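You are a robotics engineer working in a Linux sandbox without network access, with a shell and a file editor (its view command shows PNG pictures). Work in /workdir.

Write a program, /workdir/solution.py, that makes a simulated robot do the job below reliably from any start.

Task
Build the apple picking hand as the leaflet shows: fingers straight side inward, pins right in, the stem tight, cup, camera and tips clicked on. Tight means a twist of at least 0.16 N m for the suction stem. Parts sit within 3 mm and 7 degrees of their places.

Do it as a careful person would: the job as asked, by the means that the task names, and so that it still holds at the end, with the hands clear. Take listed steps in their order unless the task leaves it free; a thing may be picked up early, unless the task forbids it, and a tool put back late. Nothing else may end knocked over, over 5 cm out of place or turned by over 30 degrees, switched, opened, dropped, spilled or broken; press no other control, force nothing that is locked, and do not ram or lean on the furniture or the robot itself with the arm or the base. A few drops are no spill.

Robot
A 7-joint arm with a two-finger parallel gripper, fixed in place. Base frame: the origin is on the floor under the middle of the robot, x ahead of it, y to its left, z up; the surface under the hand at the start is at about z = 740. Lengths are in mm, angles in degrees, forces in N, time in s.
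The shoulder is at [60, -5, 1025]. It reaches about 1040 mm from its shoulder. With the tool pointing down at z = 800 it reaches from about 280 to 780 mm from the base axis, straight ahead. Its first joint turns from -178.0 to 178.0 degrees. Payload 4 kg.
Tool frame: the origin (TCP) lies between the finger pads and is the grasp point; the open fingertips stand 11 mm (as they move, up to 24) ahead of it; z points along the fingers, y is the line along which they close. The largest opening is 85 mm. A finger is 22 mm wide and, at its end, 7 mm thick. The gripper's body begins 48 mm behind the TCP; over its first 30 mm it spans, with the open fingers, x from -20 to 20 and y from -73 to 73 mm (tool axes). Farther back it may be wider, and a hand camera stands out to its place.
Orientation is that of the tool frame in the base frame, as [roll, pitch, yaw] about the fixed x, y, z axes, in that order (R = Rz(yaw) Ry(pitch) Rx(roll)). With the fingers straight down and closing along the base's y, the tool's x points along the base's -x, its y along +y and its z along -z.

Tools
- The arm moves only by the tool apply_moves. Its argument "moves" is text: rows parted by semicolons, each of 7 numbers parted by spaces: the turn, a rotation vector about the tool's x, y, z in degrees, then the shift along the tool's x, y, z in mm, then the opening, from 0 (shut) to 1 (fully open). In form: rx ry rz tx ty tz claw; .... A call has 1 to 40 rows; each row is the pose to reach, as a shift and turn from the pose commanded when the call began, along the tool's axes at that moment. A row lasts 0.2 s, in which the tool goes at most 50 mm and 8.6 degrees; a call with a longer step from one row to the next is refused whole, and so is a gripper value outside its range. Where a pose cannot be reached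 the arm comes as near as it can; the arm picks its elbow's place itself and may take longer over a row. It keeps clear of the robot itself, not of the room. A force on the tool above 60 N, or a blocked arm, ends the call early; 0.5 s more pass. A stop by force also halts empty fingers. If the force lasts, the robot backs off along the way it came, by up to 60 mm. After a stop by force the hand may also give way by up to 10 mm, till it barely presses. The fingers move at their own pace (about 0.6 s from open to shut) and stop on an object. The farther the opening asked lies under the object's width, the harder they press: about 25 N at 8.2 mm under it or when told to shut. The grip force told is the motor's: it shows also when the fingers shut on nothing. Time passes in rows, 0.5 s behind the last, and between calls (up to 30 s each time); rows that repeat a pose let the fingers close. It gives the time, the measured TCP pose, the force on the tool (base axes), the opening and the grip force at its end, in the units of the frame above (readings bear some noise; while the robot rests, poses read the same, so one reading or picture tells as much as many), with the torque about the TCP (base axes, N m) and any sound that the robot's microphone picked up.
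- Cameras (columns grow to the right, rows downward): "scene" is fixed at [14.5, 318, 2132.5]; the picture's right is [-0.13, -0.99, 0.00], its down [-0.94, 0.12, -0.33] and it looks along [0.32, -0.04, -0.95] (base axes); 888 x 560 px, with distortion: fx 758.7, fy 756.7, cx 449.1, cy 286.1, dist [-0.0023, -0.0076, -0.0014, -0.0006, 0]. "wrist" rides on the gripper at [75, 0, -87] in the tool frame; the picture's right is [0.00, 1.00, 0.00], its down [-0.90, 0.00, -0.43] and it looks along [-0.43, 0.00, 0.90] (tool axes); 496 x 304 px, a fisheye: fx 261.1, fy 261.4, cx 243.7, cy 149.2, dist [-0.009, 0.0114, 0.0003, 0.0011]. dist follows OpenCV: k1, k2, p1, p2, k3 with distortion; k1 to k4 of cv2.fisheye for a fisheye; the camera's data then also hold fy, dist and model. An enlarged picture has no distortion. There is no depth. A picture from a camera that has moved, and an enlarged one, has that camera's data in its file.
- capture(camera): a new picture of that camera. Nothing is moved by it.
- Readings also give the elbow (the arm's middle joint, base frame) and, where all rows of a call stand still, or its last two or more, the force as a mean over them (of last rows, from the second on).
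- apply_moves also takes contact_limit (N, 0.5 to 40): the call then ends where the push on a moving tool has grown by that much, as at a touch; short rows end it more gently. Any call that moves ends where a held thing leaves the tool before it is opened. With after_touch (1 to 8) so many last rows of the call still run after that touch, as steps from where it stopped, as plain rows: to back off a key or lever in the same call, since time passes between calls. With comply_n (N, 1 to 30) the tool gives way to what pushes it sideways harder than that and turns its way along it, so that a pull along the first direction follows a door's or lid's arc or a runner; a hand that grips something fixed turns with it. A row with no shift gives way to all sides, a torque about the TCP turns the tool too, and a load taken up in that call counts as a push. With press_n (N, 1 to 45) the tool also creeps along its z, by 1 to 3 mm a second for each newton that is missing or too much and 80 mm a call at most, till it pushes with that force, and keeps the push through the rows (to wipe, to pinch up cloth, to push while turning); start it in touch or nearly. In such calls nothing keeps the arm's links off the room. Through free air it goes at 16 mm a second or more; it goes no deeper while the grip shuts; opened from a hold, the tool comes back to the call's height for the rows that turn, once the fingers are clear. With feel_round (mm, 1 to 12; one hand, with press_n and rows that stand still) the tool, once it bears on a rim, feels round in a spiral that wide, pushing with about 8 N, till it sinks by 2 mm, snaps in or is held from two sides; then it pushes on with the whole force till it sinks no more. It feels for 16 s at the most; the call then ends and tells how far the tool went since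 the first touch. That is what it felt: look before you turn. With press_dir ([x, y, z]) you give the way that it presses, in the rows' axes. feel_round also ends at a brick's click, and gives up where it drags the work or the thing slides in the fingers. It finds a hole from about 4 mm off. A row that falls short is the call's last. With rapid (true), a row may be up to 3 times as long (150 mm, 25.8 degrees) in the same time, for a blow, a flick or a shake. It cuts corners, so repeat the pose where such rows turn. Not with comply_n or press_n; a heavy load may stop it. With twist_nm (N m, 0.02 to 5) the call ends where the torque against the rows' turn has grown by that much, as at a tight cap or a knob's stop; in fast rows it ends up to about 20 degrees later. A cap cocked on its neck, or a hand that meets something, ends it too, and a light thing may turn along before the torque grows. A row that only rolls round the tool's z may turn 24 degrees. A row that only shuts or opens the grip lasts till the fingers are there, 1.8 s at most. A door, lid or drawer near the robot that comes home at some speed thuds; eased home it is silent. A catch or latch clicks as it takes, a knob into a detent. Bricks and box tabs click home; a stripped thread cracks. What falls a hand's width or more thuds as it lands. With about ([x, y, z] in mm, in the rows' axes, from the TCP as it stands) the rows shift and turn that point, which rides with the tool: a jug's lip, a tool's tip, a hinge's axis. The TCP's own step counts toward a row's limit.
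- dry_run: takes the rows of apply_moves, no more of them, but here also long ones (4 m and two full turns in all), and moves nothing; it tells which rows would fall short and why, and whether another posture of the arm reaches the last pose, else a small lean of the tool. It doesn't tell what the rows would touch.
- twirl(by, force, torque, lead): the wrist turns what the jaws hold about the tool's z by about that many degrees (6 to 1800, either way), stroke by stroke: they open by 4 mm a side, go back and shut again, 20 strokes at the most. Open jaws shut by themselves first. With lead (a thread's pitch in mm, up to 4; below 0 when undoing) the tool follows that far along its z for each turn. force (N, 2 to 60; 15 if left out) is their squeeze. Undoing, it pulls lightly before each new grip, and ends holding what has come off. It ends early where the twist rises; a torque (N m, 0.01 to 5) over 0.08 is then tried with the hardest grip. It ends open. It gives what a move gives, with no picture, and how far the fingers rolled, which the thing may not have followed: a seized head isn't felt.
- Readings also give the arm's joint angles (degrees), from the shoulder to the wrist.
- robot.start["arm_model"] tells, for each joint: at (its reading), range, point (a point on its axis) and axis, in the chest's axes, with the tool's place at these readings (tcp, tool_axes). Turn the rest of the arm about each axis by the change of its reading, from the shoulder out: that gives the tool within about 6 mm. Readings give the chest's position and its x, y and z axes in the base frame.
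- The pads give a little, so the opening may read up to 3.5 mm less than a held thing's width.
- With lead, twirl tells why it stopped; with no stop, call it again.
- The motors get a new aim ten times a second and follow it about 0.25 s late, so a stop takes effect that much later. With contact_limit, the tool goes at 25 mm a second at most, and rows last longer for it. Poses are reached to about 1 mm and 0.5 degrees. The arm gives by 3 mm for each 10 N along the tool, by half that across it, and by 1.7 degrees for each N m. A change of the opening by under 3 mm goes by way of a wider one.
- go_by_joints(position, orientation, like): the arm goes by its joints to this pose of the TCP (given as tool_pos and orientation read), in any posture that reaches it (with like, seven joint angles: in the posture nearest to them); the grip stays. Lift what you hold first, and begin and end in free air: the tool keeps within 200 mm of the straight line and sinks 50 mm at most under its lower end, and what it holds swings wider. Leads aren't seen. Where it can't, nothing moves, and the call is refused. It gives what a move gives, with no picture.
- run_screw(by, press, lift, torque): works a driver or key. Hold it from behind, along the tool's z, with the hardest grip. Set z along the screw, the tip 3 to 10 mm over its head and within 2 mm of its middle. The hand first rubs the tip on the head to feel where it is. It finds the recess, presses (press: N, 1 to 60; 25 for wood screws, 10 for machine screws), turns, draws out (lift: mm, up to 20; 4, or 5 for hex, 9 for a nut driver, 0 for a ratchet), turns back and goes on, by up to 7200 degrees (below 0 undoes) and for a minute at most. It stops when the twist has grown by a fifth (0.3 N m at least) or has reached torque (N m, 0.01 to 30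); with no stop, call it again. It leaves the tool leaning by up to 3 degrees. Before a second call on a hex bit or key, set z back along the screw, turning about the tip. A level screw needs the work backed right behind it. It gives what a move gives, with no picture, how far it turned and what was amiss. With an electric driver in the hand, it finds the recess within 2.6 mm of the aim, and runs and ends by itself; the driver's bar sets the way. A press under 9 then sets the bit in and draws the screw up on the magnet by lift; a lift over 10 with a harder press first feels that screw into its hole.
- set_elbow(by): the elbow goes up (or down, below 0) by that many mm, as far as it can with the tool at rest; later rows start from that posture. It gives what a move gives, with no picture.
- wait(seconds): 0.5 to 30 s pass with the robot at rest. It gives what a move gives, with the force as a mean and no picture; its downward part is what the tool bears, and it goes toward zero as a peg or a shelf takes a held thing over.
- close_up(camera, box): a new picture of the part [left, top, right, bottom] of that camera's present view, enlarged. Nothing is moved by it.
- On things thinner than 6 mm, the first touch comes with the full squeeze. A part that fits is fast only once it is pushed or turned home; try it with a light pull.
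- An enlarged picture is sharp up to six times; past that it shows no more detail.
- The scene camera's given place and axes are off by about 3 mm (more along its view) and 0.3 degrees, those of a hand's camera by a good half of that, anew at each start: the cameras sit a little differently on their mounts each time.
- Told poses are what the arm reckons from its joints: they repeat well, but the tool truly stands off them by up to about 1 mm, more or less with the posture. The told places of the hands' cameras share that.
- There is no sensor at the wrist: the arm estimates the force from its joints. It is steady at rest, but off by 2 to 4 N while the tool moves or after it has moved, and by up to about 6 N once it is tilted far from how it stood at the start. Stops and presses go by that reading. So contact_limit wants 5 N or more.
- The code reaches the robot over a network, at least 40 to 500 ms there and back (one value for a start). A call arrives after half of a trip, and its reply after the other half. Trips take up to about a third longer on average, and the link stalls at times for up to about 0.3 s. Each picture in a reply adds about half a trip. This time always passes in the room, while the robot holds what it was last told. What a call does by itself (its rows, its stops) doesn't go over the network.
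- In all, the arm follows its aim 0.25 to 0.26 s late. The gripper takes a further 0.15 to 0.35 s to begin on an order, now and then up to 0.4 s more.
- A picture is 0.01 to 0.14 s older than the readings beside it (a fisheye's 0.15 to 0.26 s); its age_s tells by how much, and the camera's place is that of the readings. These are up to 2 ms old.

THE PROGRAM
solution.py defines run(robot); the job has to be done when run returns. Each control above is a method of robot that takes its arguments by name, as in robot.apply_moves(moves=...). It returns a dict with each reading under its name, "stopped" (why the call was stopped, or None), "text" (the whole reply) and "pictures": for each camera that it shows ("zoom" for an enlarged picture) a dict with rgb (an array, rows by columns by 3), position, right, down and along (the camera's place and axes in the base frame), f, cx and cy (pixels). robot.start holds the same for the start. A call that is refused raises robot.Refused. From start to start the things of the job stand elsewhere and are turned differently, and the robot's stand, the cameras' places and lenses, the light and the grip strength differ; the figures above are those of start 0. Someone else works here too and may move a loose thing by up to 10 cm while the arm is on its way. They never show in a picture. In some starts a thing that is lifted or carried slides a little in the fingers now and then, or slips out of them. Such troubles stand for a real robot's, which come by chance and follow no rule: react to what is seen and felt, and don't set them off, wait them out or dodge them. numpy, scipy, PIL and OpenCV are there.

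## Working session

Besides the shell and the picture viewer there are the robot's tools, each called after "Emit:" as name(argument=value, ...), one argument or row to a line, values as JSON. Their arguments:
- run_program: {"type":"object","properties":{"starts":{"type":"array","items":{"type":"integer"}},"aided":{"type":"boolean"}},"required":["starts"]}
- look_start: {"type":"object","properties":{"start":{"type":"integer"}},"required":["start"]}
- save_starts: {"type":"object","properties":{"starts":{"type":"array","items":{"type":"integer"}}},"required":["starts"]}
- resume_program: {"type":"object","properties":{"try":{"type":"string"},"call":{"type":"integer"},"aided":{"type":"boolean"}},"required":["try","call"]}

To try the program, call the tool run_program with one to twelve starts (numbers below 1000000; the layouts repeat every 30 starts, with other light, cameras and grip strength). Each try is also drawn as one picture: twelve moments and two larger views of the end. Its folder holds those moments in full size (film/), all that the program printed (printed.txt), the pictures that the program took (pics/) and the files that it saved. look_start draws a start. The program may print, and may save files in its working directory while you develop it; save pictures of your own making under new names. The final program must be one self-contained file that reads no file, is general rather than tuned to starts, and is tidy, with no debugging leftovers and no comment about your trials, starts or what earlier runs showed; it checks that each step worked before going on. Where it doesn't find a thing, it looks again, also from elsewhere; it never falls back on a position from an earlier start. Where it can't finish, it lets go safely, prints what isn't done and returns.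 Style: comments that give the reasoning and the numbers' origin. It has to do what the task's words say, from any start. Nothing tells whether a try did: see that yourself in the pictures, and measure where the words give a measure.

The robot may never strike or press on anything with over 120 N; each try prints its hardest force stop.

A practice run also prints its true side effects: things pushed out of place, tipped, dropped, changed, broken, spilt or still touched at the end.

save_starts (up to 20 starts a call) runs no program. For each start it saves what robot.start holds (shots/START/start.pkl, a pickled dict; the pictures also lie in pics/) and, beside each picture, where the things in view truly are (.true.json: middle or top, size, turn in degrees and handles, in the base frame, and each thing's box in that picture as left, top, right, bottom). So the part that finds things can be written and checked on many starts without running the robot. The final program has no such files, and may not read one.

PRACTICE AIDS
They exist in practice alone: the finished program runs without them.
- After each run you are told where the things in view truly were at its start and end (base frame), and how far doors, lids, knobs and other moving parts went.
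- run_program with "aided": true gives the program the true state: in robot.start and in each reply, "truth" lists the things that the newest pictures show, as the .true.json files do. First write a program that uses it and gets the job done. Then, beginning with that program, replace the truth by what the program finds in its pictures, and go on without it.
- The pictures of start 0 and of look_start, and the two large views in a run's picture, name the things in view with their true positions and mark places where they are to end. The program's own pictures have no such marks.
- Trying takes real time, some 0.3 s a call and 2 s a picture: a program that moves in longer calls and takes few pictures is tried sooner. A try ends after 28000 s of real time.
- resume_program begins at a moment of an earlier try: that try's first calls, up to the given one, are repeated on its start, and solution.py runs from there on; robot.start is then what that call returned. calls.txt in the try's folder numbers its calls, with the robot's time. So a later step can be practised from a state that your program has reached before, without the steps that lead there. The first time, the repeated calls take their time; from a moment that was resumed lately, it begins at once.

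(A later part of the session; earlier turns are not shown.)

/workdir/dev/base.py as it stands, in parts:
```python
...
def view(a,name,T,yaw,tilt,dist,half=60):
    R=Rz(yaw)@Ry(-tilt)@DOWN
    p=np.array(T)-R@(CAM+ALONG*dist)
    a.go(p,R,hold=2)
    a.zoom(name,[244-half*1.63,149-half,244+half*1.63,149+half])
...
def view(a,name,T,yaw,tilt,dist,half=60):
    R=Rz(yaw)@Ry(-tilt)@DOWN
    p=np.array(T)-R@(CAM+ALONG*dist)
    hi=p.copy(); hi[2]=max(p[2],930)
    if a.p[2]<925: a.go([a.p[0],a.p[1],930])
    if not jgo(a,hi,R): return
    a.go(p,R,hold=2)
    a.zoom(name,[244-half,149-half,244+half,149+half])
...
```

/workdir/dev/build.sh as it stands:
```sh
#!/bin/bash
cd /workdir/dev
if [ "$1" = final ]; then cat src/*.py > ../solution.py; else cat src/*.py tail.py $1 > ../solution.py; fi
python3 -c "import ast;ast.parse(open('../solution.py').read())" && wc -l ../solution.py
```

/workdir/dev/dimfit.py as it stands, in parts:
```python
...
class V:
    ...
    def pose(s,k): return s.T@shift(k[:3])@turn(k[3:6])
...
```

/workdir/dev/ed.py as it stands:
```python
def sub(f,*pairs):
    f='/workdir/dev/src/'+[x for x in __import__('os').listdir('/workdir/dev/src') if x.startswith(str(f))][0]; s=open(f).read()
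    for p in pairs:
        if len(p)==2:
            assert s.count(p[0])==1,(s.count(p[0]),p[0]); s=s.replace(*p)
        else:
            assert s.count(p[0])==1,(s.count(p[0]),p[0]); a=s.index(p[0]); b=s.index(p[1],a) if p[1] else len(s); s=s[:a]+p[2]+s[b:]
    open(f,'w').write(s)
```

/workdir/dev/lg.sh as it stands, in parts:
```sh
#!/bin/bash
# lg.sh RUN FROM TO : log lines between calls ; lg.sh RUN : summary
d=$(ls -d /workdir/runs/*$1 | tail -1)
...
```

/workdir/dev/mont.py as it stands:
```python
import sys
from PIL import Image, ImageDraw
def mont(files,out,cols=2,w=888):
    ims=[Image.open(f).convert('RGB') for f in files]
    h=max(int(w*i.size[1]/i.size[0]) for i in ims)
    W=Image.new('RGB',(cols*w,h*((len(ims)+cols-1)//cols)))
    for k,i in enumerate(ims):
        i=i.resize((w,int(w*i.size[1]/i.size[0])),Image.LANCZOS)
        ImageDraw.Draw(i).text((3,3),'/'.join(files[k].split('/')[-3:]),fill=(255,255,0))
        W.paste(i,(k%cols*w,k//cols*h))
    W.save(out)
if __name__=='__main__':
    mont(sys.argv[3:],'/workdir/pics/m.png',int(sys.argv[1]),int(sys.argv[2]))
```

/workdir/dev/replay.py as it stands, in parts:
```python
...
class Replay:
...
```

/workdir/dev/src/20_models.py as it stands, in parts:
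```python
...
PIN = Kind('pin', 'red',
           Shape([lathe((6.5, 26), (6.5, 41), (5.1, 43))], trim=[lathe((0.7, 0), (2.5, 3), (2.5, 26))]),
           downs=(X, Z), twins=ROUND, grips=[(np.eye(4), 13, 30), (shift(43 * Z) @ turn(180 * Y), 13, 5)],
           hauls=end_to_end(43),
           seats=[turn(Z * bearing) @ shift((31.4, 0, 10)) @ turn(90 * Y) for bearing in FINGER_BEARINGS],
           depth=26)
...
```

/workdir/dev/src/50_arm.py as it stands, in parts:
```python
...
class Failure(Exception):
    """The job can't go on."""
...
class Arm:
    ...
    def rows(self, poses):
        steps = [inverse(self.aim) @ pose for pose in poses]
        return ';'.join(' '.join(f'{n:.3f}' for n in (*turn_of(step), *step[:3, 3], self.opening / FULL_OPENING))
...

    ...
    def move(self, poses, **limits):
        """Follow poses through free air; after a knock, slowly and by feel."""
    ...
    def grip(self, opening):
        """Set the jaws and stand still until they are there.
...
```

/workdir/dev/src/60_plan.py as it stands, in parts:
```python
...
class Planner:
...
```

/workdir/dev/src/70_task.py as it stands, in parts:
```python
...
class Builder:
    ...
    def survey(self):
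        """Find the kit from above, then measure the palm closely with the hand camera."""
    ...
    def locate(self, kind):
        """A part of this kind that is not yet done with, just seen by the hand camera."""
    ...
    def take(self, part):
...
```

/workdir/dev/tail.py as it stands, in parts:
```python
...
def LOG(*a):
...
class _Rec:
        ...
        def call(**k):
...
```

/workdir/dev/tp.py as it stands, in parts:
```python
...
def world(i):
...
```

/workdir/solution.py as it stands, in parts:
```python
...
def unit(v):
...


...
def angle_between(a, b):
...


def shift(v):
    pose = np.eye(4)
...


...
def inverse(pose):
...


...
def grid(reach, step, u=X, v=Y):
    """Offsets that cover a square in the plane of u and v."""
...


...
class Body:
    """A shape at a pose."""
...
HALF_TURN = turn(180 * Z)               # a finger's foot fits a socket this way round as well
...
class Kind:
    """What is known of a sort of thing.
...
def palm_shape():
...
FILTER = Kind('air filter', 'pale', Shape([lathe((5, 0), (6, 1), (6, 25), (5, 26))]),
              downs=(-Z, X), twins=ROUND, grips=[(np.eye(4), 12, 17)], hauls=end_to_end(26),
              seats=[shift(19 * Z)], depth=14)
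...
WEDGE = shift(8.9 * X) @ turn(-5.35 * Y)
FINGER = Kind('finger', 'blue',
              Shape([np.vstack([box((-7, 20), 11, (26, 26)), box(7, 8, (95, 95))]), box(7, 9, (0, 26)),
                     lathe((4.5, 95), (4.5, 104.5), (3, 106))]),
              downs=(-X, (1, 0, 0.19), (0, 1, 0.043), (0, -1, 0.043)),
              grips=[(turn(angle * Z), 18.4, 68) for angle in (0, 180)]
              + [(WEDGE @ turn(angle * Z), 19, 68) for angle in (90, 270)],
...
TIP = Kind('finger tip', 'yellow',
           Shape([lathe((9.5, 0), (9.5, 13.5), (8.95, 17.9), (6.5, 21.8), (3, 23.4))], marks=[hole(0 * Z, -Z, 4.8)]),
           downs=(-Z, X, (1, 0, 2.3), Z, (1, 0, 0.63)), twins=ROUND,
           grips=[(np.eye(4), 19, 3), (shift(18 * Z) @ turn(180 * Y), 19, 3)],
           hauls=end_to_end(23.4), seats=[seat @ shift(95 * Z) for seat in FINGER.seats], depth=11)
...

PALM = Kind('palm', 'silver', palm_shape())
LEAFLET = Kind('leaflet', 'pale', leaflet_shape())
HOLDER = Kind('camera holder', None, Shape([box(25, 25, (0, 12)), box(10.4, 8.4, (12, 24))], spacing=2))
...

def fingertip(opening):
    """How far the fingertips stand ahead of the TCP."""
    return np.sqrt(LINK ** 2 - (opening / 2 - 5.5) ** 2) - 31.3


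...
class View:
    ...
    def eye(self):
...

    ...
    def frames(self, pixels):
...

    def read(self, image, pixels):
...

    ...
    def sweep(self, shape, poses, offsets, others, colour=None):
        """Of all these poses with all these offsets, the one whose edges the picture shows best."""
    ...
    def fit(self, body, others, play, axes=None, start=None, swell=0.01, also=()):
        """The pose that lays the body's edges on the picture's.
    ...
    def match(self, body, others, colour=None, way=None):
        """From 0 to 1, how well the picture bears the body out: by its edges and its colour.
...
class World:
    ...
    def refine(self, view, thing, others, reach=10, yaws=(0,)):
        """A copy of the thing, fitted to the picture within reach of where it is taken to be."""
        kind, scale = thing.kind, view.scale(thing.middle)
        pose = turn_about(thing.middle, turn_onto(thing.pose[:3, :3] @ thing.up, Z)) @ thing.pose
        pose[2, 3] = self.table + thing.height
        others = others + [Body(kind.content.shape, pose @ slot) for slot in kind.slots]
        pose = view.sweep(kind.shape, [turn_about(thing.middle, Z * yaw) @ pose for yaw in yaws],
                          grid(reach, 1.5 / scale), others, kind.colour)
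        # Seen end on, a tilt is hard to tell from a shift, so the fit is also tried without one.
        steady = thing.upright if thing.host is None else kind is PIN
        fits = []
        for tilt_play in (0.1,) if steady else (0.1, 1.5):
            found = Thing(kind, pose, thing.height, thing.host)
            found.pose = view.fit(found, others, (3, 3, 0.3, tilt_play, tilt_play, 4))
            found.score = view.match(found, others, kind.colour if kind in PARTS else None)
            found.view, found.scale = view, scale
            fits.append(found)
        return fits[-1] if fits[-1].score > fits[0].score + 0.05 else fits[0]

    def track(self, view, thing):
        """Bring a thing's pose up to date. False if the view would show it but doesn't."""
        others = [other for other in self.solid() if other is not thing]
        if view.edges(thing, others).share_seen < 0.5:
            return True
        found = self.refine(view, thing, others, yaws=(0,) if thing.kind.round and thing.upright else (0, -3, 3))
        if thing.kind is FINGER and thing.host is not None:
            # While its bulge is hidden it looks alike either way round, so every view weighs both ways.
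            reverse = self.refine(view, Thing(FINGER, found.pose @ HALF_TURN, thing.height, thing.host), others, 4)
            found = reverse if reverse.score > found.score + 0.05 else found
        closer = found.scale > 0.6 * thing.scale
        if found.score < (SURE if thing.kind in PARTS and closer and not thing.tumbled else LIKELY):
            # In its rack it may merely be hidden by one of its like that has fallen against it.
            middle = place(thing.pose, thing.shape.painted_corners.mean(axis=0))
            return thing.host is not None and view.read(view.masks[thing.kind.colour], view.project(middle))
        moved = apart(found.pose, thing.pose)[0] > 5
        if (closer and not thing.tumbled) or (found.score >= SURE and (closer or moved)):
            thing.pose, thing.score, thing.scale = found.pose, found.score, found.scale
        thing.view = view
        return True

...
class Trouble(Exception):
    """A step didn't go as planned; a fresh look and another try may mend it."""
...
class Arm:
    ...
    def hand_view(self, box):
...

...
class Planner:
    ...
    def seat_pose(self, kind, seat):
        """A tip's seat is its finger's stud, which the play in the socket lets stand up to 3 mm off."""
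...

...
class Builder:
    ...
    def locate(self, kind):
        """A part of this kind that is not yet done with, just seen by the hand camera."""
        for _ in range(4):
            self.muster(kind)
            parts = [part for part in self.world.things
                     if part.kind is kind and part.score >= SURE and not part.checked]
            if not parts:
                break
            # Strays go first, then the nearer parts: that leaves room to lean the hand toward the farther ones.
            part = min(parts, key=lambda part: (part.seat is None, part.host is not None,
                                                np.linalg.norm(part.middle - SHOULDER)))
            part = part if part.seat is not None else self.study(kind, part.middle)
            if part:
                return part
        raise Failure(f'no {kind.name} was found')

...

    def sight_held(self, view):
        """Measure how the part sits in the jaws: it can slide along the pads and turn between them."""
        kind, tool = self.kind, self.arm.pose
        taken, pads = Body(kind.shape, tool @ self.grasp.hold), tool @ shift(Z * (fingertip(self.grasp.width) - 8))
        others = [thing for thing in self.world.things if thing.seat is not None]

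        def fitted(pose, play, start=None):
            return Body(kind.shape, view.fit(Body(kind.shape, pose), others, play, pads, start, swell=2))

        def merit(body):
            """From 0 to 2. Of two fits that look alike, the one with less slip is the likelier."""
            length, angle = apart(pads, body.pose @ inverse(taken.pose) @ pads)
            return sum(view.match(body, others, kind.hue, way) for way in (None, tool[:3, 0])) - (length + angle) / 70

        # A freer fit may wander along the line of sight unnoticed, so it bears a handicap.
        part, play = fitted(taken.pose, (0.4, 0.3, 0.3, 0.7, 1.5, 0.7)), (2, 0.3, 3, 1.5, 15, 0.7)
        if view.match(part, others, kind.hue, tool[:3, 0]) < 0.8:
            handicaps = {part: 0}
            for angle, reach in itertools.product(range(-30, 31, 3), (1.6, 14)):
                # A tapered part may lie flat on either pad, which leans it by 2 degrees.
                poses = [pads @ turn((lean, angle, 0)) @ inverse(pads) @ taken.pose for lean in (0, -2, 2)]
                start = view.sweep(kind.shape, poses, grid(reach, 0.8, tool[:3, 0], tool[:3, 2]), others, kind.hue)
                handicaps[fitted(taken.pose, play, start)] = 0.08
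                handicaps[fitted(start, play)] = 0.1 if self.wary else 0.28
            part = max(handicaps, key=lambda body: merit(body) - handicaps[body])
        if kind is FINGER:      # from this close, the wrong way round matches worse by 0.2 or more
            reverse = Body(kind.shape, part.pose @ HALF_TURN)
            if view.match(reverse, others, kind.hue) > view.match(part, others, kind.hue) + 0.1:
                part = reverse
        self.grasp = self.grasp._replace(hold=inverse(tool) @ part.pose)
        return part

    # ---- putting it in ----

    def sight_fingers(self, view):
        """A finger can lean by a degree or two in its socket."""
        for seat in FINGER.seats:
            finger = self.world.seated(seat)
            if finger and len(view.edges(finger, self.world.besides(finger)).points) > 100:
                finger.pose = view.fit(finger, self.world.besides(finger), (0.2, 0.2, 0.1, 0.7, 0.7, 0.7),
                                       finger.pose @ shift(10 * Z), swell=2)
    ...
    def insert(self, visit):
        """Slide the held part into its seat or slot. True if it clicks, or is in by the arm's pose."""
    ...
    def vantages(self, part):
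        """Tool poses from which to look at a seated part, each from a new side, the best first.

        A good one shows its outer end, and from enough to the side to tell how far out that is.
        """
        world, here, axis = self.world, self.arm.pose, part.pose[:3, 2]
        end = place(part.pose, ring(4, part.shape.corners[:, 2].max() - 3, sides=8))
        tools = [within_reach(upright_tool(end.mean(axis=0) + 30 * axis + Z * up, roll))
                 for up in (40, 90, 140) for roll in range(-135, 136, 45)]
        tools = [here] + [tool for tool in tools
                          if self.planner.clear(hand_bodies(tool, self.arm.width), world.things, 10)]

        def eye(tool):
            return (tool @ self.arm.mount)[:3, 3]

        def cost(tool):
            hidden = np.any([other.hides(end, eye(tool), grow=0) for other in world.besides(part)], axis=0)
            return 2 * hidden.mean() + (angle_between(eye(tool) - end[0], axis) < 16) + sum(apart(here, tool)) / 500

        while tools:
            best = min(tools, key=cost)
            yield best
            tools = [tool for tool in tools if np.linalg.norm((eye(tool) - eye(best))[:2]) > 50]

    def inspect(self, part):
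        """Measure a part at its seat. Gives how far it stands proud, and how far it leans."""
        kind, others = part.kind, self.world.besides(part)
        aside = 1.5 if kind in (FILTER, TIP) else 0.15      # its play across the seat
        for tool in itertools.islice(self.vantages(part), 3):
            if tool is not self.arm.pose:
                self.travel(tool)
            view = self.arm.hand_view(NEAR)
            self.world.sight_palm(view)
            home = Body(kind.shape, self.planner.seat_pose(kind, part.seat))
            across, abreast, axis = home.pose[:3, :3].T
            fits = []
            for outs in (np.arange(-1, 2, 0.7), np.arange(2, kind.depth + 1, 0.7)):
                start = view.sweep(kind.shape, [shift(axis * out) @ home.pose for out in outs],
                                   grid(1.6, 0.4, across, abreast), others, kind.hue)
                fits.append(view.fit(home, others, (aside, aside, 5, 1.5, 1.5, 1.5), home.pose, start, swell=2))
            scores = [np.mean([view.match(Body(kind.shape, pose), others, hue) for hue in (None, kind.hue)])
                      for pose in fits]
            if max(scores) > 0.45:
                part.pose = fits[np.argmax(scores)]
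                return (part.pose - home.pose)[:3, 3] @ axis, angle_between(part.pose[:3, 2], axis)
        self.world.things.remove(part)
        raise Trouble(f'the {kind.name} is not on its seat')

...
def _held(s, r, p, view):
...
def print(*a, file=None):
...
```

View /workdir/pics/m.png

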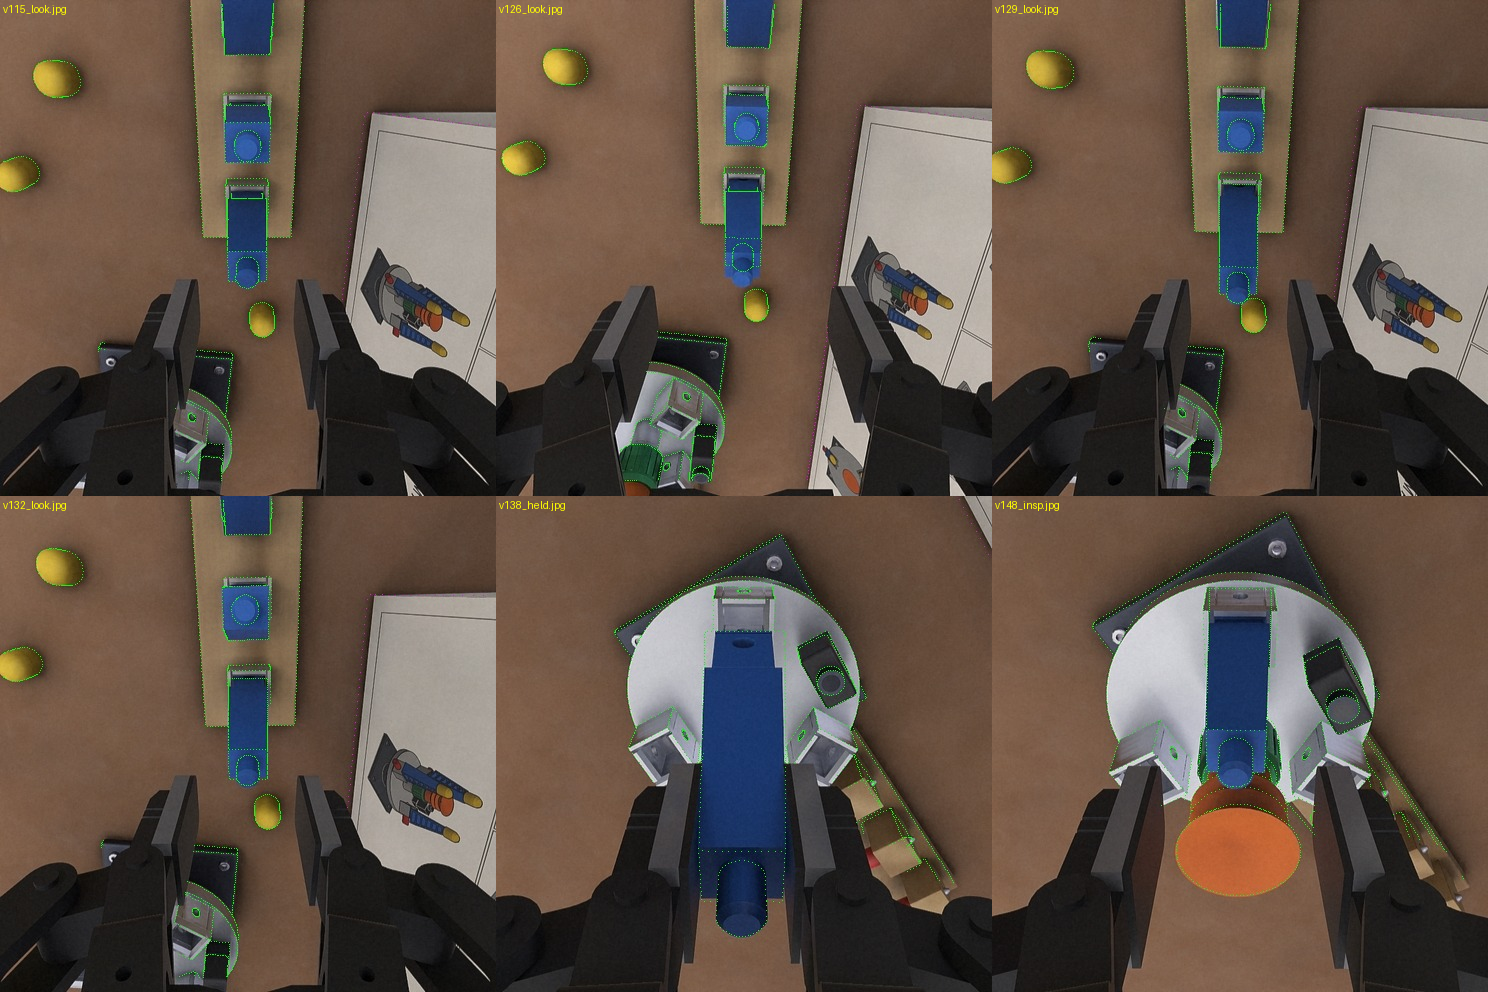

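```bash
cd /workdir/dev; cp -r src src_031; grep -n "def scale" -B1 -A4 src/30_vision.py; grep -n "^class Kind" -A22 src/20_models.py; grep -n "^SURE\|^LIKELY\|^HALF_TURN" src/*.py; cat th.py; grep -n "sight_held\|'inspect'" -A8 tail.py | head -50
```

```text
87-
88:    def scale(self, point):
89-        """Pixels per mm at this point."""
90-        return self.focal / np.linalg.norm(point - self.eye)
91-
92-    def frames(self, pixels):
16:class Kind:
17-    """What is known of a sort of thing.
18-
19-    downs: the directions, in its own frame, that can point at the table; the handiest first.
20-    twins: turns about its z that leave it the same.
21-    grips: (turn of the grip's frame, width between the pads, lowest z for the pads); the pads
22-        close along that frame's y. Under that z they would foul the seat.
23-    hauls: more such grips, which only serve to fetch it out from where it has fallen.
24-    seats: its places in the palm's frame. depth: how far it goes in or on from the first touch.
25-    slots: for a rack, the poses of the parts that it holds, which are of the kind content.
26-    """
27-
28-    def __init__(self, name, colour, shape, downs=(-Z,), twins=(0,), grips=(), hauls=(), seats=(),
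29-                 depth=0.0, content=None, slots=()):
30-        self.name, self.colour, self.shape, self.grips, self.hauls = name, colour, shape, grips, hauls
31-        self.seats, self.depth, self.content, self.slots = seats, depth, content, slots
32-        self.round = twins is ROUND
33-        self.hue = 'cream' if colour == 'pale' else colour      # what sets it off from the palm
34-        self.twins = np.array([turn(Z * angle) for angle in twins])
35-        tilts = [turn(turn_onto(np.array(down, float), -Z)) for down in downs]
36-        self.rests = [shift(-Z * place(tilt, shape.corners)[:, 2].min()) @ tilt for tilt in tilts]
37-
38-
src/20_models.py:12:HALF_TURN = turn(180 * Z)               # a finger's foot fits a socket this way round as well
src/30_vision.py:8:LIKELY = 0.35           # a match this good is kept clear of and worth a closer look
src/30_vision.py:9:SURE = 0.6              # a match this good is the thing
"""offline check of sight_held on recorded views: compares with colour mask"""
import sys,glob,re,os,numpy as np,cv2,multiprocessing as mp
os.environ['OMP_NUM_THREADS']='1'
sys.path.insert(0,'/workdir/dev'); import replay as R
def one(d):
    os.makedirs('/tmp/rq/%d'%os.getpid(),exist_ok=True); os.chdir('/tmp/rq/%d'%os.getpid())
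    g={}; exec(compile(open('/workdir/solution.py').read(),'s','exec'),g); r=R.Replay(d.split('/')[-1]); out=[]
    for f in sorted(glob.glob(d+'/v*_held.jpg')):
        i=int(re.search(r'v(\d+)_held',f)[1]); b=R.at(g,r,i); h0=b.grasp.hold; del g["_B"][1:]
        v=b.arm.hand_view(g['NEAR']); p=b.sight_held(v); k=b.kind
        e=v.edges(p,[]); gaps,found=e.gaps(3); w=e.normals[:,1]**2*e.border
        col=(e.bounds(v.masks[k.colour],e.pixels)*found*(abs(gaps)<1.5)*w).sum()/(w.sum()+1e-9)
        out.append((d.split('/')[-1],i,k.name,col,(b.grasp.hold-h0)[:3,3],g['turn_of'](b.grasp.hold@g['inverse'](h0))[1]))
        im=v.rgb.copy(); q=np.round(e.pixels).astype(int); im[q[:,1],q[:,0]]=(0,255,0)
        cv2.imwrite('/tmp/rq/%s_%d.png'%(d.split('/')[-1],i),im[100:420,130:370,::-1])
    return out
if __name__=='__main__':
    os.system('rm -rf /tmp/rq; mkdir /tmp/rq'); np.set_printoptions(precision=1,suppress=True)
    ds=sorted(sum((glob.glob('/workdir/runs/%s*'%p) for p in sys.argv[1:]),[]))
    res=sum(mp.Pool(2,maxtasksperchild=1).map(one,ds,chunksize=1),[])
    import pickle; old={}
    if os.path.exists('/tmp/th.pkl'): old={x[:2]:x for x in pickle.load(open('/tmp/th.pkl','rb'))}
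    pickle.dump(res,open('/tmp/th.pkl','wb'))
    for k in sorted({x[2] for x in res}):
        a=[x for x in res if x[2]==k]; print(k,len(a),np.round(np.percentile([x[3] for x in a],[0,10,50]),2).tolist(),[(x[0][4:],x[1],round(float(x[3]),2)) for x in sorted(a,key=lambda x:x[3])[:3]])
    for x in res:
        if x[:2] in old and np.abs(old[x[:2]][4]-x[4]).max()>0.8: print('CHG',*x[:3],'%.2f->%.2f'%(old[x[:2]][3],x[3]),old[x[:2]][4],'%.0f'%old[x[:2]][5],x[4],'%.0f'%x[5])
91:_wrap(Builder, 'sight_held', _held)
92-def _put(s, r, p, kind, grasp, goal):
93-    LOG('PUT', kind.name, _tl(r.tool), 'at', _pv(r.tool)[:3], 'open', r.opening, r.berth.host and r.berth.host.kind.name)
94-    v = s.arm.last_view
95-    if len(v.screens) > 1 and not hasattr(v, 'drawn'): v.drawn = 1; _draw(v, s.world.things + v.screens[1:], 'held')
96-_wrap(Planner, 'put', _put)
97-_wrap(Builder, 'insert', lambda s, r, p, v: LOG('INSERT', s.kind.name, bool(r), s.arm.sounds))
98-_insp = Builder.inspect
99-def _inspect(s, part, *a, **k):
```

```bash
cd /workdir/dev; python3 - <<'E'
from ed import sub
sub(30,("""    def frames(self, pixels):
""","""    def frames(self, pixels):
"""))
sub(20,("""PALM = Kind('palm', 'silver', palm_shape())
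""","""PALM = Kind('palm', 'silver', palm_shape(), depth=FINGER.depth)
"""),
("""def fingertip(opening):
""","""def shows_bulge(finger, eye):
    \"\"\"Whether an eye is 12 degrees or more off a finger's middle plane; nearer, it looks alike either way round.\"\"\"
    return abs(unit(eye - finger.middle) @ finger.pose[:3, 1]) > 0.2


def fingertip(opening):
"""))
sub(40,("""        if thing.kind is FINGER and thing.host is not None:
            # While its bulge is hidden it looks alike either way round, so every view weighs both ways.
""","""        if thing.kind is FINGER and thing.host is not None and shows_bulge(thing, view.eye):
            # It may have been found in a view that couldn't tell which way round it is.
"""))
sub(70,("""    def sight_held(self, view):
        \"\"\"Measure how the part sits in the jaws: it can slide along the pads and turn between them.\"\"\"
        kind, tool = self.kind, self.arm.pose
        taken, pads = Body(kind.shape, tool @ self.grasp.hold), tool @ shift(Z * (fingertip(self.grasp.width) - 8))
""","""    def fit_held(self, view, hold):
        \"\"\"(merit, part) for a part that was taken by this hold: it can slide along the pads and turn between them.\"\"\"
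        kind, tool = self.kind, self.arm.pose
        taken, pads = Body(kind.shape, tool @ hold), tool @ shift(Z * (fingertip(self.grasp.width) - 8))
"""),
("""        if view.match(part, others, kind.hue, tool[:3, 0]) < 0.8:
            handicaps = {part: 0}
""","""        handicaps = {part: 0}
        if view.match(part, others, kind.hue, tool[:3, 0]) < 0.8:
"""),
("            part = max(handicaps, key=lambda body: merit(body) - handicaps[body])\n","    # ---- putting it in ----",
'''        return max(((merit(body) - handicaps[body], body) for body in handicaps), key=lambda pair: pair[0])

    def sight_held(self, view):
        """Measure how the part sits in the jaws."""
        hold = self.grasp.hold
        merit, part = self.fit_held(view, hold)
        if self.kind is FINGER and merit < 1.6:
            midway = WEDGE if abs(hold[1, 0]) > 0.5 else np.eye(4)
            rival, reverse = self.fit_held(view, hold @ midway @ HALF_TURN @ inverse(midway))
            part = reverse if rival > merit + 0.1 else part
        self.grasp = self.grasp._replace(hold=inverse(self.arm.pose) @ part.pose)
        return part

'''),
("""        A good one shows its outer end, and from enough to the side to tell how far out that is.
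""","""        A good one shows its outer end, and from enough to the side to tell how far out that is.
        Of a finger, it has to show which way round it is.
"""),
("""        while tools:
            best = min(tools, key=cost)
""","""        tools = [tool for tool in tools if part.kind is not FINGER or shows_bulge(part, eye(tool))]
        while tools:
            best = min(tools, key=cost)
"""),
("""            fits = []
            for outs in (np.arange(-1, 2, 0.7), np.arange(2, kind.depth + 1, 0.7)):
                start = view.sweep(kind.shape, [shift(axis * out) @ home.pose for out in outs],
                                   grid(1.6, 0.4, across, abreast), others, kind.hue)
                fits.append(view.fit(home, others, (aside, aside, 5, 1.5, 1.5, 1.5), home.pose, start, swell=2))
""","""            fits, ways = [], [home, home @ HALF_TURN] if kind is FINGER else [home]
            for way, outs in itertools.product(ways, (np.arange(-1, 2, 0.7), np.arange(2, kind.depth + 1, 0.7))):
                start = view.sweep(kind.shape, [shift(axis * out) @ way for out in outs],
                                   grid(1.6, 0.4, across, abreast), others, kind.hue)
                fits.append(view.fit(Body(kind.shape, way), others, play, way, start, swell=2))
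"""),
("""        aside = 1.5 if kind in (FILTER, TIP) else 0.15      # its play across the seat
""","""        aside = 1.5 if kind in (FILTER, TIP) else 0.15      # its play across the seat
        play = (aside, aside, 5, 1.5, 1.5, 1.5)
"""),
("""            home = Body(kind.shape, self.planner.seat_pose(kind, part.seat))
            across, abreast, axis = home.pose[:3, :3].T
""","""            home = self.planner.seat_pose(kind, part.seat)
            across, abreast, axis = home[:3, :3].T
"""),
("""                return (part.pose - home.pose)[:3, 3] @ axis, angle_between(part.pose[:3, 2], axis)
""","""                if part.pose[:3, 0] @ across < 0:       # it counts as a loose one, and so is taken out again
                    part.seat = None
                    raise Trouble(f'the {kind.name} stands the wrong way round')
                return (part.pose - home)[:3, 3] @ axis, angle_between(part.pose[:3, 2], axis)
"""),
("""(part.seat is None, part.host is not None,
""","""(part.host is not self.world.palm, part.host is not None,
"""))
E
./build.sh; cat > t33.py <<'E'
"""merit of the held finger, as recorded and reversed"""
import sys,glob,re,os,time,numpy as np,multiprocessing as mp
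os.environ['OMP_NUM_THREADS']='1'
sys.path.insert(0,'/workdir/dev'); import replay as R
def one(d):
    os.makedirs('/tmp/rq/%d'%os.getpid(),exist_ok=True); os.chdir('/tmp/rq/%d'%os.getpid())
    g={}; exec(compile(open('/tmp/sol33.py').read(),'s','exec'),g); r=R.Replay(d.split('/')[-1]); out=[]
    for f in sorted(glob.glob(d+'/v*_held.jpg')):
        i=int(re.search(r'v(\d+)_held',f)[1]); b=R.at(g,r,i); del g["_B"][1:]
        if b.kind is not g['FINGER']: continue
        h=b.grasp.hold; v=b.arm.hand_view(g['NEAR']); wedge=abs(h[1,0])>.5; m=g['WEDGE'] if wedge else np.eye(4); t=time.time()
        a=b.fit_held(v,h)[0]; c=b.fit_held(v,h@m@g['HALF_TURN']@g['inverse'](m))[0]
        out.append((d.split('/')[-1],i,'wedge' if wedge else 'bulge' if h[0,0]>0 else 'straight',round(float(a),2),round(float(c),2),round(time.time()-t,1),round(float(g['angle_between'](h[:3,2],-g['Z'])))))
    return out
if __name__=='__main__':
    os.system('rm -rf /tmp/rq; mkdir /tmp/rq; cp /workdir/solution.py /tmp/sol33.py')
    ds=sorted(sum((glob.glob('/workdir/runs/%s*'%p) for p in sys.argv[1:]),[]))
    res=sum(mp.Pool(2,maxtasksperchild=1).map(one,ds,chunksize=1),[])
    for k in ('wedge','bulge','straight'):
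        a=[x for x in res if x[2]==k]
        if a: print(k,len(a),'as is',np.percentile([x[3] for x in a],[0,10,50,100]).round(2),'rev',np.percentile([x[4] for x in a],[0,50,90,100]).round(2),'s',np.mean([x[5] for x in a]).round(1)); [print('   ',x) for x in sorted(a,key=lambda x:x[3]-x[4])[:6]]
E
time python3 t33.py 025 026 027 030 031 023_start16
```

```text
2401 ../solution.py
wedge 22 as is [1.29 1.68 1.82 1.89] rev [1.12 1.72 1.84 1.86] s 0.2
    ('030_start23', 150, 'wedge', 1.51, 1.86, 0.0, 31)
    ('030_start23', 193, 'wedge', 1.68, 1.84, 0.0, 31)
    ('031_start83', 176, 'wedge', 1.69, 1.82, 0.0, 31)
    ('030_start53', 124, 'wedge', 1.76, 1.77, 0.0, 40)
    ('030_start53', 188, 'wedge', 1.86, 1.84, 0.0, 31)
    ('031_start88', 133, 'wedge', 1.73, 1.71, 0.0, 40)
bulge 50 as is [1.29 1.6  1.73 1.96] rev [1.07 1.38 1.54 1.63] s 3.6
    ('031_start85', 138, 'bulge', 1.29, 1.54, 5.8, 0)
    ('031_start85', 140, 'bulge', 1.45, 1.63, 5.8, 7)
    ('027_start182', 153, 'bulge', 1.51, 1.28, 6.3, 12)
    ('030_start56', 162, 'bulge', 1.72, 1.49, 0.0, 6)
    ('026_start16', 141, 'bulge', 1.8, 1.56, 0.0, 0)
    ('030_start52', 236, 'bulge', 1.77, 1.53, 0.0, 0)
straight 149 as is [1.33 1.61 1.74 1.95] rev [0.86 1.27 1.36 1.72] s 3.1
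    ('023_start16', 185, 'straight', 1.44, 1.72, 3.4, 6)
    ('030_start28', 160, 'straight', 1.58, 1.38, 5.6, 6)
    ('026_start124', 160, 'straight', 1.63, 1.36, 5.6, 5)
    ('026_start124', 158, 'straight', 1.62, 1.33, 2.6, 6)
    ('027_start157', 131, 'straight', 1.63, 1.33, 2.7, 12)
    ('027_start154', 155, 'straight', 1.73, 1.43, 2.7, 6)
real	6m6.158s
user	11m50.648s
sys	0m6.136s
```

```bash
cd /workdir/dev; python3 - <<'E'
from ed import sub
sub(70,("""        if self.kind is FINGER and merit < 1.6:
            midway = WEDGE if abs(hold[1, 0]) > 0.5 else np.eye(4)
            rival, reverse = self.fit_held(view, hold @ midway @ HALF_TURN @ inverse(midway))
""","""        # A finger that is held by its flanks was last seen edge on. The wrong way round does worse by about 0.2.
        if self.kind is FINGER and abs(hold[1, 1]) > 0.5 and merit < 1.7:
            rival, reverse = self.fit_held(view, hold @ HALF_TURN)
"""))
E
cat > x_flip.py <<'E'

_take0, _sight0, _F = Builder.take, Builder.sight_held, {'n': 0, 'on': False}
def _take1(s, part):
    _F['on'] = False
    r = _take0(s, part)
    if s.grasp and s.kind is FINGER:
        _F['n'] += 1
        if _F['n'] == 1 + int(abs(s.whole_scene.eye[0]) * 10) % 3:
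            _F['on'] = True; LOG('FAULT flip')
    return r
_sb0 = Planner.seat_berth
def _sb1(s, kind, seat):
    b = _sb0(s, kind, seat)
    return b._replace(pose=b.pose @ HALF_TURN) if _F['on'] and kind is FINGER else b
Builder.take, Planner.seat_berth = _take1, _sb1
E
./build.sh x_flip.py; grep -n "squeeze" src/*.py | cut -c1-150
```

```text
2416 ../solution.py
src/50_arm.py:136:        self.width, self.squeeze = reply['grip_width'], reply['finger_force']
src/50_arm.py:202:            there = abs(self.width - self.opening) < 1.5 or (self.width > self.opening and self.squeeze > 0.6)
```

```bash
cd /workdir/runs/031_start59; python3 ../../dev/mont.py 3 400 pics/240_zoom.png v246_look.jpg ../030_start51/pics/220_zoom.png; cd ../../dev; W=120 ./lg.sh 031_start59 247 275 | grep -E "PLAN|TUMB|PUT|DRAW" | cut -c1-150
```

```text
TUMBLED pin [ 671. -128. 773.] (0.60 array([ 600.7 -137.7 760.5]) axis array([-0.26 -0.02 -0.97]) low -0.8 False)
PLAN pin [ 606.3 -137.21 781.31 -155.37 -76.45 21.28] tilt 34 roll 22 cost 0.9 1.8 open 29 hold [ 28.44 0. 1.42 0. -50. 
PLAN pin [ 606.3 -137.21 781.31 -155.37 -76.45 21.28] tilt 34 roll 22 cost 0.9 1.4 open 29 hold [ 28.44 0. 1.42 0. -50. 
PUT pin tilt 40 roll -82 at [465.07 358.51 768.64] open 29 None
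PUT pin tilt 30 roll -50 at [463.86 347.46 769.08] open 29 None
PUT pin tilt 30 roll -50 at [463.86 347.53 769.1 ] open 29 NoneTraceback (most recent call last):
  File "/workdir/runs/031_start59/../../dev/mont.py", line 13, in <module>
    mont(sys.argv[3:],'/workdir/pics/m.png',int(sys.argv[1]),int(sys.argv[2]))
    ~~~~^^^^^^^^^^^^^^^^^^^^^^^^^^^^^^^^^^^^^^^^^^^^^^^^^^^^^^^^^^^^^^^^^^^^^^
  File "/workdir/runs/031_start59/../../dev/mont.py", line 4, in mont
    ims=[Image.open(f).convert('RGB') for f in files]
         ~~~~~~~~~~^^^
    fp = builtins.open(filename, "rb")
FileNotFoundError: [Errno 2] No such file or directory: 'pics/240_zoom.png'
```

View /workdir/pics/m.png

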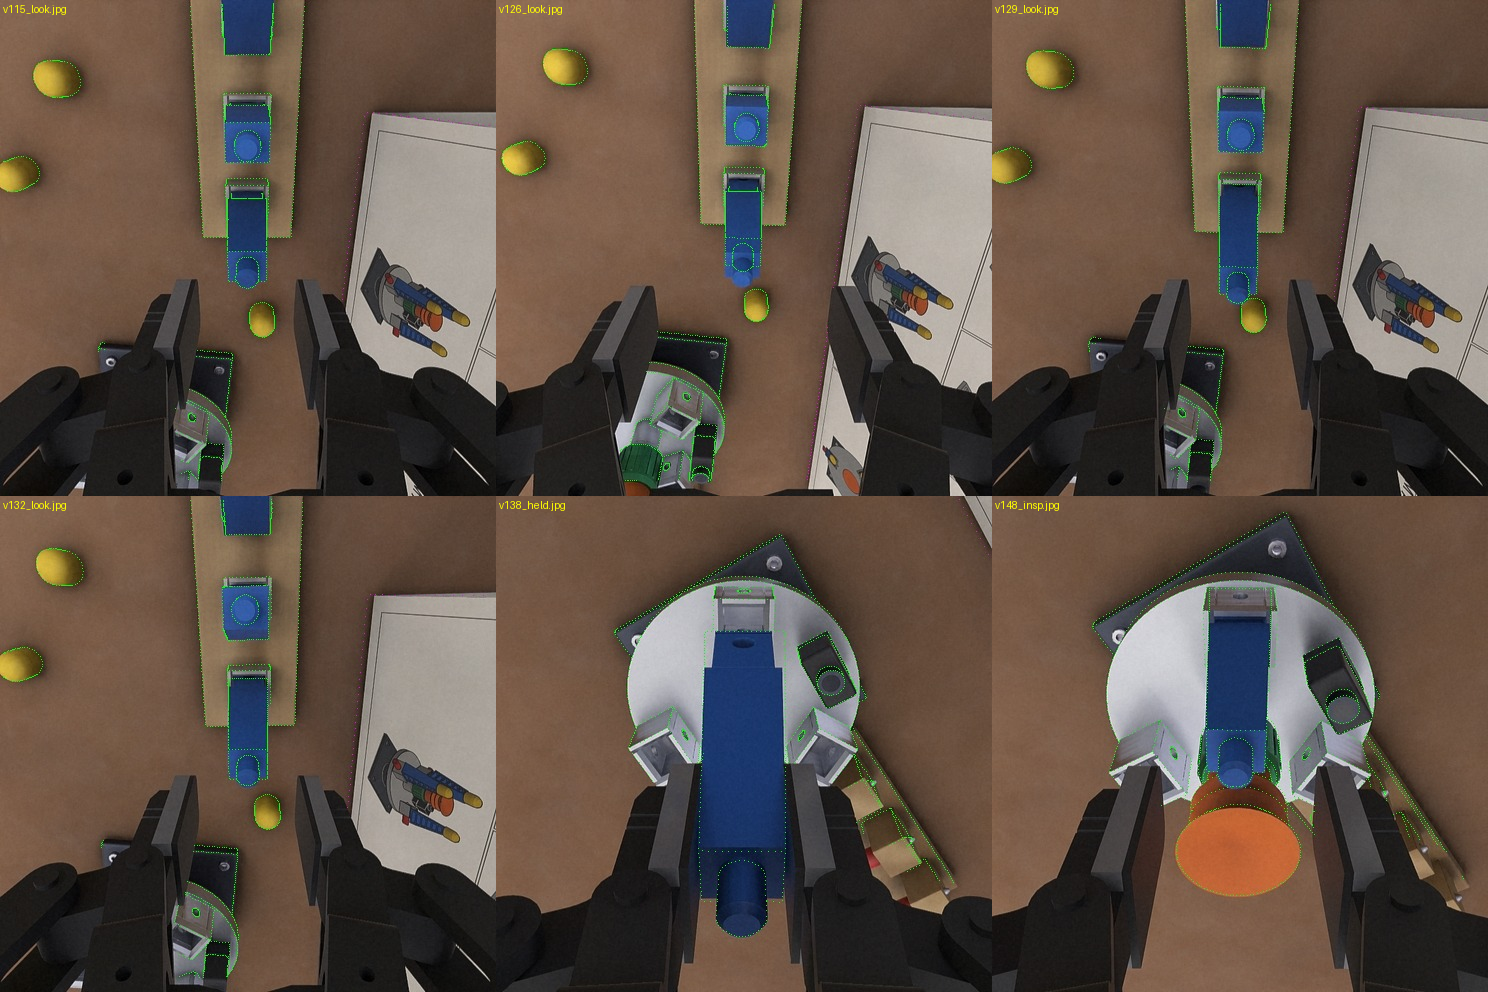

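```bash
cd /workdir/dev; cat > t34.py <<'E'
import glob,pickle,collections,numpy as np,replay as R
C=collections.defaultdict(lambda:[0,0]); per=[]
for d in sorted(glob.glob('../runs/02[1235679]*')+glob.glob('../runs/03*')):
    try: r=R.Replay(d.split('/')[-1])
    except Exception: continue
    recs=r.recs if isinstance(r.recs,list) else [r.recs[k] for k in sorted(r.recs)]
    F=[];ev=[];H=[]
    for x in recs:
        y=x[2] if x else None
        if isinstance(y,dict) and 12.3<y.get('grip_width',0)<13.4:
            if y['finger_force']<12: F.append(y['finger_force']); ev+= [y['finger_force']]*('left' in str(y.get('stopped')))
            else: H.append(y['finger_force'])
    if F: per.append((round(float(np.median(F)),1),round(float(np.median(H))),len(ev),d[8:]))
per.sort()
for lo,hi in ((0,3),(3,3.5),(3.5,4),(4,4.5),(4.5,5),(5,9)):
    a=[p for p in per if lo<=p[0]<hi]; print(lo,hi,len(a),'hard',a and np.mean([p[1] for p in a]).round(),[(p[0],p[2],p[3]) for p in a if p[2]])
E
python3 t34.py; grep -h "^DRAW" ../runs/02[5-9]*/log.txt ../runs/03*/log.txt | tr -d '[]' | awk '{d=sqrt($2*$2+$3*$3); n++; if(d>3)a++; if(d>10)b++} END{print n,a,b}'; cat x_pin2.py | head -30
```

```text
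0 3 17 hard 22.0 [(2.3, 1, '030_start51')]
3 3.5 17 hard 27.0 [(3.1, 1, '026_start98'), (3.2, 1, '027_start157'), (3.3, 1, '030_start52'), (3.3, 1, '031_start86'), (3.4, 1, '026_start124')]
3.5 4 12 hard 31.0 [(3.5, 1, '027_start154'), (3.5, 1, '023_start47'), (3.7, 1, '030_start55')]
4 4.5 22 hard 33.0 [(4.0, 1, '030_start50'), (4.1, 1, '031_start81')]
4.5 5 3 hard 38.0 [(4.6, 2, '031_start59')]
5 9 3 hard 29.0 [(5.4, 1, '023_start180'), (5.7, 1, '030_start22'), (6.5, 2, '025_start75')]
185  
def _run(robot):
    b=Builder(robot); b.survey(); arm,w=b.arm,b.world
    part=b.locate(PIN)
    tipdown,wig,step=0,0,3
    for op,dz in [(12.8,0.8),(12.8,-1.3),(12.5,0.8),(12.5,-1.3),(12.5,1.5),(12.2,0.8),(12.2,-1.3),(12.2,-2),(11.7,0.8),(11.7,-1.3),(11,-1.3)]:
        for _ in range(2):
            part=min(w.loose(PIN),key=lambda p:np.linalg.norm(p.middle-part.middle))
            g=[g for g in grasps_of(PIN) if g.cost==0 and abs(turn_of(g.hold)[1]+110)<1][0]
            visit=b.planner.visit(PIN,g,b.planner.options(PIN,g,[b.planner.berth_of(part)]),w.besides(part),2)
            ready=visit.tool@shift(-50*Z)
            if apart(arm.pose,ready)[0]<7: break
            arm.grip(29); b.travel(ready); b.look()
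        arm.go(ready); arm.go(visit.tool,step=10,contact_limit=9); closing=arm.pose; arm.grip(op); r=arm.call('wait',seconds=0.5); print('op',op,r['grip_width'],r['finger_force'])
        rack=part.host; r0=rack.pose.copy(); ax=part.pose[:3,2]; flat=unit(ax*(1,1,0)); c=place(part.pose,13*Z)
        lev=turn_about(c,turn_onto(ax,flat+Z*np.radians(tipdown)))@closing
        arm.follow([lev]); f0=arm.force; e0=(arm.pose-lev)[:3,3]
        n=int(19/step); way=[turn_about(c,Z*wig*[1,0,-1,0][k%4])@shift(flat*19*(k+1)/n+Z*dz)@lev for k in range(n)]+[shift(flat*19+Z*dz)@lev]
        arm.follow([shift(Z*dz)@lev]+way); f1=arm.force; e1=(arm.pose-way[-1])[:3,3]
        v=arm.hand_view(WIDE); b.kind=PIN; b.grasp=g; b.sight_held(v); print('slid',_pv(inverse(g.hold)@b.grasp.hold)); b.grasp=None; f=w.refine(v,rack,[],reach=22,yaws=(0,-2,2,-4,4))
        print('dz',dz,'rack',_pv(inverse(r0)@f.pose)[[0,1,5]],'%.2f'%f.score,'Fz',f0[2],f1[2],'ez %.1f %.1f'%(e0[2],e1[2]))
        arm.follow(between(arm.aim,lev,5)+[closing]); arm.grip(29); arm.go(ready); 
        v=arm.hand_view(WIDE); rack.pose=w.refine(v,rack,[],reach=22,yaws=(0,-2,2,-4,4)).pose; w.update(v)
```

```bash
cd /workdir/dev; tail -22 tail.py | head -30; cat > x_pin3.py <<'E'

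def _run(robot):
    b=Builder(robot); b.survey(); arm,w=b.arm,b.world
    part=b.locate(PIN)
    def draw(pin, visit):
        c=collections.Counter()
        for k in range(180):
            mode=k%3
            arm.grip(28.8); arm.move([arm.aim]*(1+k%4)); aim=arm.aim; t=arm.call('wait',seconds=0.5)['time_s']; s=[]; odd=False
            if mode==2: arm.grip(17); t=arm.call('wait',seconds=0.5)['time_s']
            arm.opening=11.5
            for n in ((2,10,2)[mode],10,2,2):
                r=arm.call('apply_moves',moves=arm.rows([arm.aim]*n)); s.append('%d:%.1fs w%.1f/%.0f%s'%(n,r['time_s']-t,arm.width,arm.squeeze,' '+r['stopped'][11:18] if r['stopped'] else '')); t=r['time_s']
                odd|=bool(r['stopped']) or not(12.3<arm.width<13.4 and arm.squeeze<12)
            c[mode,odd]+=1
            if odd or k<3: LOG('EXP',mode,' | '.join(s))
        LOG('EXP',sorted(c.items())); arm.grip(29); raise Failure('end')
    b.draw_pin=draw
    try: b.take(part)
    except Failure: pass
E
./build.sh x_pin3.py
```

```text
_insp = Builder.inspect
def _inspect(s, part, *a, **k):
    r = None
    try: r = _insp(s, part, *a, **k); return r
    finally:
        v = s.arm.last_view
        LOG('INSPECT', part.kind.name, r and np.round(r, 2), 'match %.2f' % v.match(part, s.world.besides(part))); _draw(v, s.world.besides(part) + [part], 'insp')
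Builder.inspect = _inspect
def _tum(s, r, p, views, kind, spot):
    LOG('TUMBLED', kind.name, np.round(spot), r and ('%.2f' % r.score, np.round(r.middle, 1), 'axis', r.pose[:3, 2], 'low %.1f' % (r.heights.min() - s.table), r.seat is not None))
    for n, v in enumerate(views): _draw(v, s.things, 'tum%d' % n)
_wrap(World, 'find_tumbled', _tum)
_print = print
def print(*a, file=None):
    if file: return _print(*a, file=file)
    _print('[%d]' % _B[0].arm.robot.n, *a); LOG('SAY', *a)
_run = run
def run(robot):
    t = _time.time(); r = _Rec(robot)
    try: _run(r)
    except Exception: LOG(_tb.format_exc()); raise
    print('calls', r.n, 'sim', r.t, 'real', round(_time.time() - t))
2421 ../solution.py
```

Emit:
run_program(
  starts=[51,59],
)

```text
start 51: the program ran to its end; ended at 2035 s after 1397 calls; force stops 0; side effects: none; picture: runs/032_start51/film.png
truly, at the start (base frame, mm): picker finger middle [638.0, 482.0, 805.0], turned -94.0 degrees; locking pin middle [585.0, 131.0, 774.0], turned -60.0 degrees; picker finger middle [634.0, 432.0, 805.0], turned -94.0 degrees; locking pin middle [610.0, 88.0, 774.0], turned -60.0 degrees; picker finger middle [631.0, 382.0, 805.0], turned -94.0 degrees; locking pin middle [635.0, 44.0, 774.0], turned -60.0 degrees; air filter middle [373.0, -92.0, 753.0], turned -26.0 degrees; finger tip middle [534.0, 435.0, 752.0], turned 46.0 degrees; finger tip middle [462.0, 471.0, 752.0], turned -141.0 degrees; finger tip middle [407.0, 454.0, 752.0], turned -122.0 degrees; suction stem middle [425.0, 99.0, 758.0], turned -37.0 degrees; suction cup middle [451.0, -22.0, 759.0], turned 90.0 degrees; camera module middle [572.0, -85.0, 757.0], turned -94.0 degrees; camera holder middle [533.0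, -88.0, 752.0], turned -106.0 degrees
truly, at the end (base frame, mm): picker finger middle [638.0, 482.0, 805.0], turned -94.0 degrees; locking pin middle [584.0, 131.0, 773.0], turned -61.0 degrees; picker finger middle [634.0, 432.0, 805.0], turned -94.0 degrees; locking pin middle [607.0, 87.0, 773.0], turned -62.0 degrees; picker finger middle [631.0, 382.0, 805.0], turned -94.0 degrees; locking pin middle [632.0, 43.0, 773.0], turned -62.0 degrees; finger tip middle [534.0, 435.0, 752.0], turned 46.0 degrees; finger tip middle [462.0, 471.0, 752.0], turned -141.0 degrees; finger tip middle [407.0, 454.0, 752.0], turned -122.0 degrees; suction stem middle [425.0, 99.0, 758.0], turned -37.0 degrees; camera module middle [572.0, -85.0, 757.0], turned -94.0 degrees; pin holder middle [605.0, 85.0, 762.0], turned -60.0 degrees; camera holder middle [533.0, -88.0, 752.0], turned -106.0 degrees; leaflet middle [812.0, 319.0, 873.0], turned -81.0 degrees; finger holder middle [635.0, 439.0, 754.0], turned -94.0 degrees
[1397] calls 1397 sim 2035.1 real 964

start 59: the program ran to its end; ended at 1988 s after 1397 calls; force stops 0; side effects: none; picture: runs/032_start59/film.png
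truly, at the start (base frame, mm): picker finger middle [636.0, 324.0, 805.0], turned -68.0 degrees; locking pin middle [656.0, -29.0, 774.0], turned -82.0 degrees; picker finger middle [654.0, 277.0, 805.0], turned -68.0 degrees; locking pin middle [663.0, -79.0, 774.0], turned -82.0 degrees; picker finger middle [673.0, 231.0, 805.0], turned -68.0 degrees; locking pin middle [670.0, -128.0, 774.0], turned -82.0 degrees; air filter middle [380.0, 279.0, 753.0], turned -111.0 degrees; finger tip middle [458.0, 108.0, 752.0], turned -42.0 degrees; finger tip middle [424.0, 231.0, 752.0], turned -77.0 degrees; finger tip middle [581.0, 410.0, 752.0], turned -61.0 degrees; suction stem middle [477.0, 53.0, 758.0], turned 57.0 degrees; suction cup middle [417.0, -22.0, 759.0], turned -29.0 degrees; camera module middle [678.0, 76.0, 757.0], turned 131.0 degrees; camera holder middle [600.0, -220.0, 752.0], turned -90.0 degrees; pin holder middle [658.0, -80.0, 762.0], turned -82.0 degrees
truly, at the end (base frame, mm): picker finger middle [636.0, 324.0, 805.0], turned -68.0 degrees; locking pin middle [655.0, -29.0, 773.0], turned -80.0 degrees; picker finger middle [654.0, 277.0, 805.0], turned -68.0 degrees; locking pin middle [662.0, -79.0, 773.0], turned -84.0 degrees; picker finger middle [673.0, 231.0, 805.0], turned -68.0 degrees; locking pin middle [669.0, -128.0, 773.0], turned -84.0 degrees; air filter middle [380.0, 279.0, 753.0], turned -111.0 degrees; finger tip middle [458.0, 108.0, 752.0], turned -42.0 degrees; finger tip middle [424.0, 231.0, 752.0], turned -77.0 degrees; finger tip middle [581.0, 410.0, 752.0], turned -61.0 degrees; suction stem middle [477.0, 53.0, 758.0], turned 57.0 degrees; suction cup middle [417.0, -22.0, 759.0], turned -29.0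 degrees; camera module middle [678.0, 76.0, 757.0], turned 131.0 degrees; pin holder middle [658.0, -79.0, 762.0], turned -82.0 degrees; camera holder middle [600.0, -220.0, 752.0], turned -90.0 degrees; leaflet middle [885.0, 100.0, 873.0], turned -82.0 degrees
[1397] calls 1397 sim 1987.6 real 904
```

```bash
cd /workdir/runs; grep -h EXP 032*/log.txt | cut -c5-140
```

```text
0 2:2.2s w12.8/20 | 10:2.6s w12.8/20 | 2:1.0s w12.8/20 | 2:1.0s w12.8/20
1 10:3.7s w12.8/3 | 10:2.6s w12.8/3 | 2:1.0s w12.8/2 | 2:1.0s w12.8/2
2 2:1.4s w12.8/2 | 10:2.6s w12.8/2 | 2:1.0s w12.8/2 | 2:1.0s w12.8/2
[((0, False), 59), ((0, True), 1), ((1, False), 60), ((2, False), 60)]
0 2:1.3s w12.9/3 | 10:2.6s w12.9/3 | 2:1.0s w12.9/2 | 2:0.9s w12.9/3
1 10:3.0s w12.9/4 | 10:2.5s w12.9/4 | 2:1.0s w12.9/3 | 2:0.9s w12.9/4
2 2:1.7s w12.9/3 | 10:2.5s w12.9/3 | 2:1.0s w12.9/4 | 2:1.0s w12.9/3
[((0, False), 60), ((1, False), 60), ((2, False), 60)]
```

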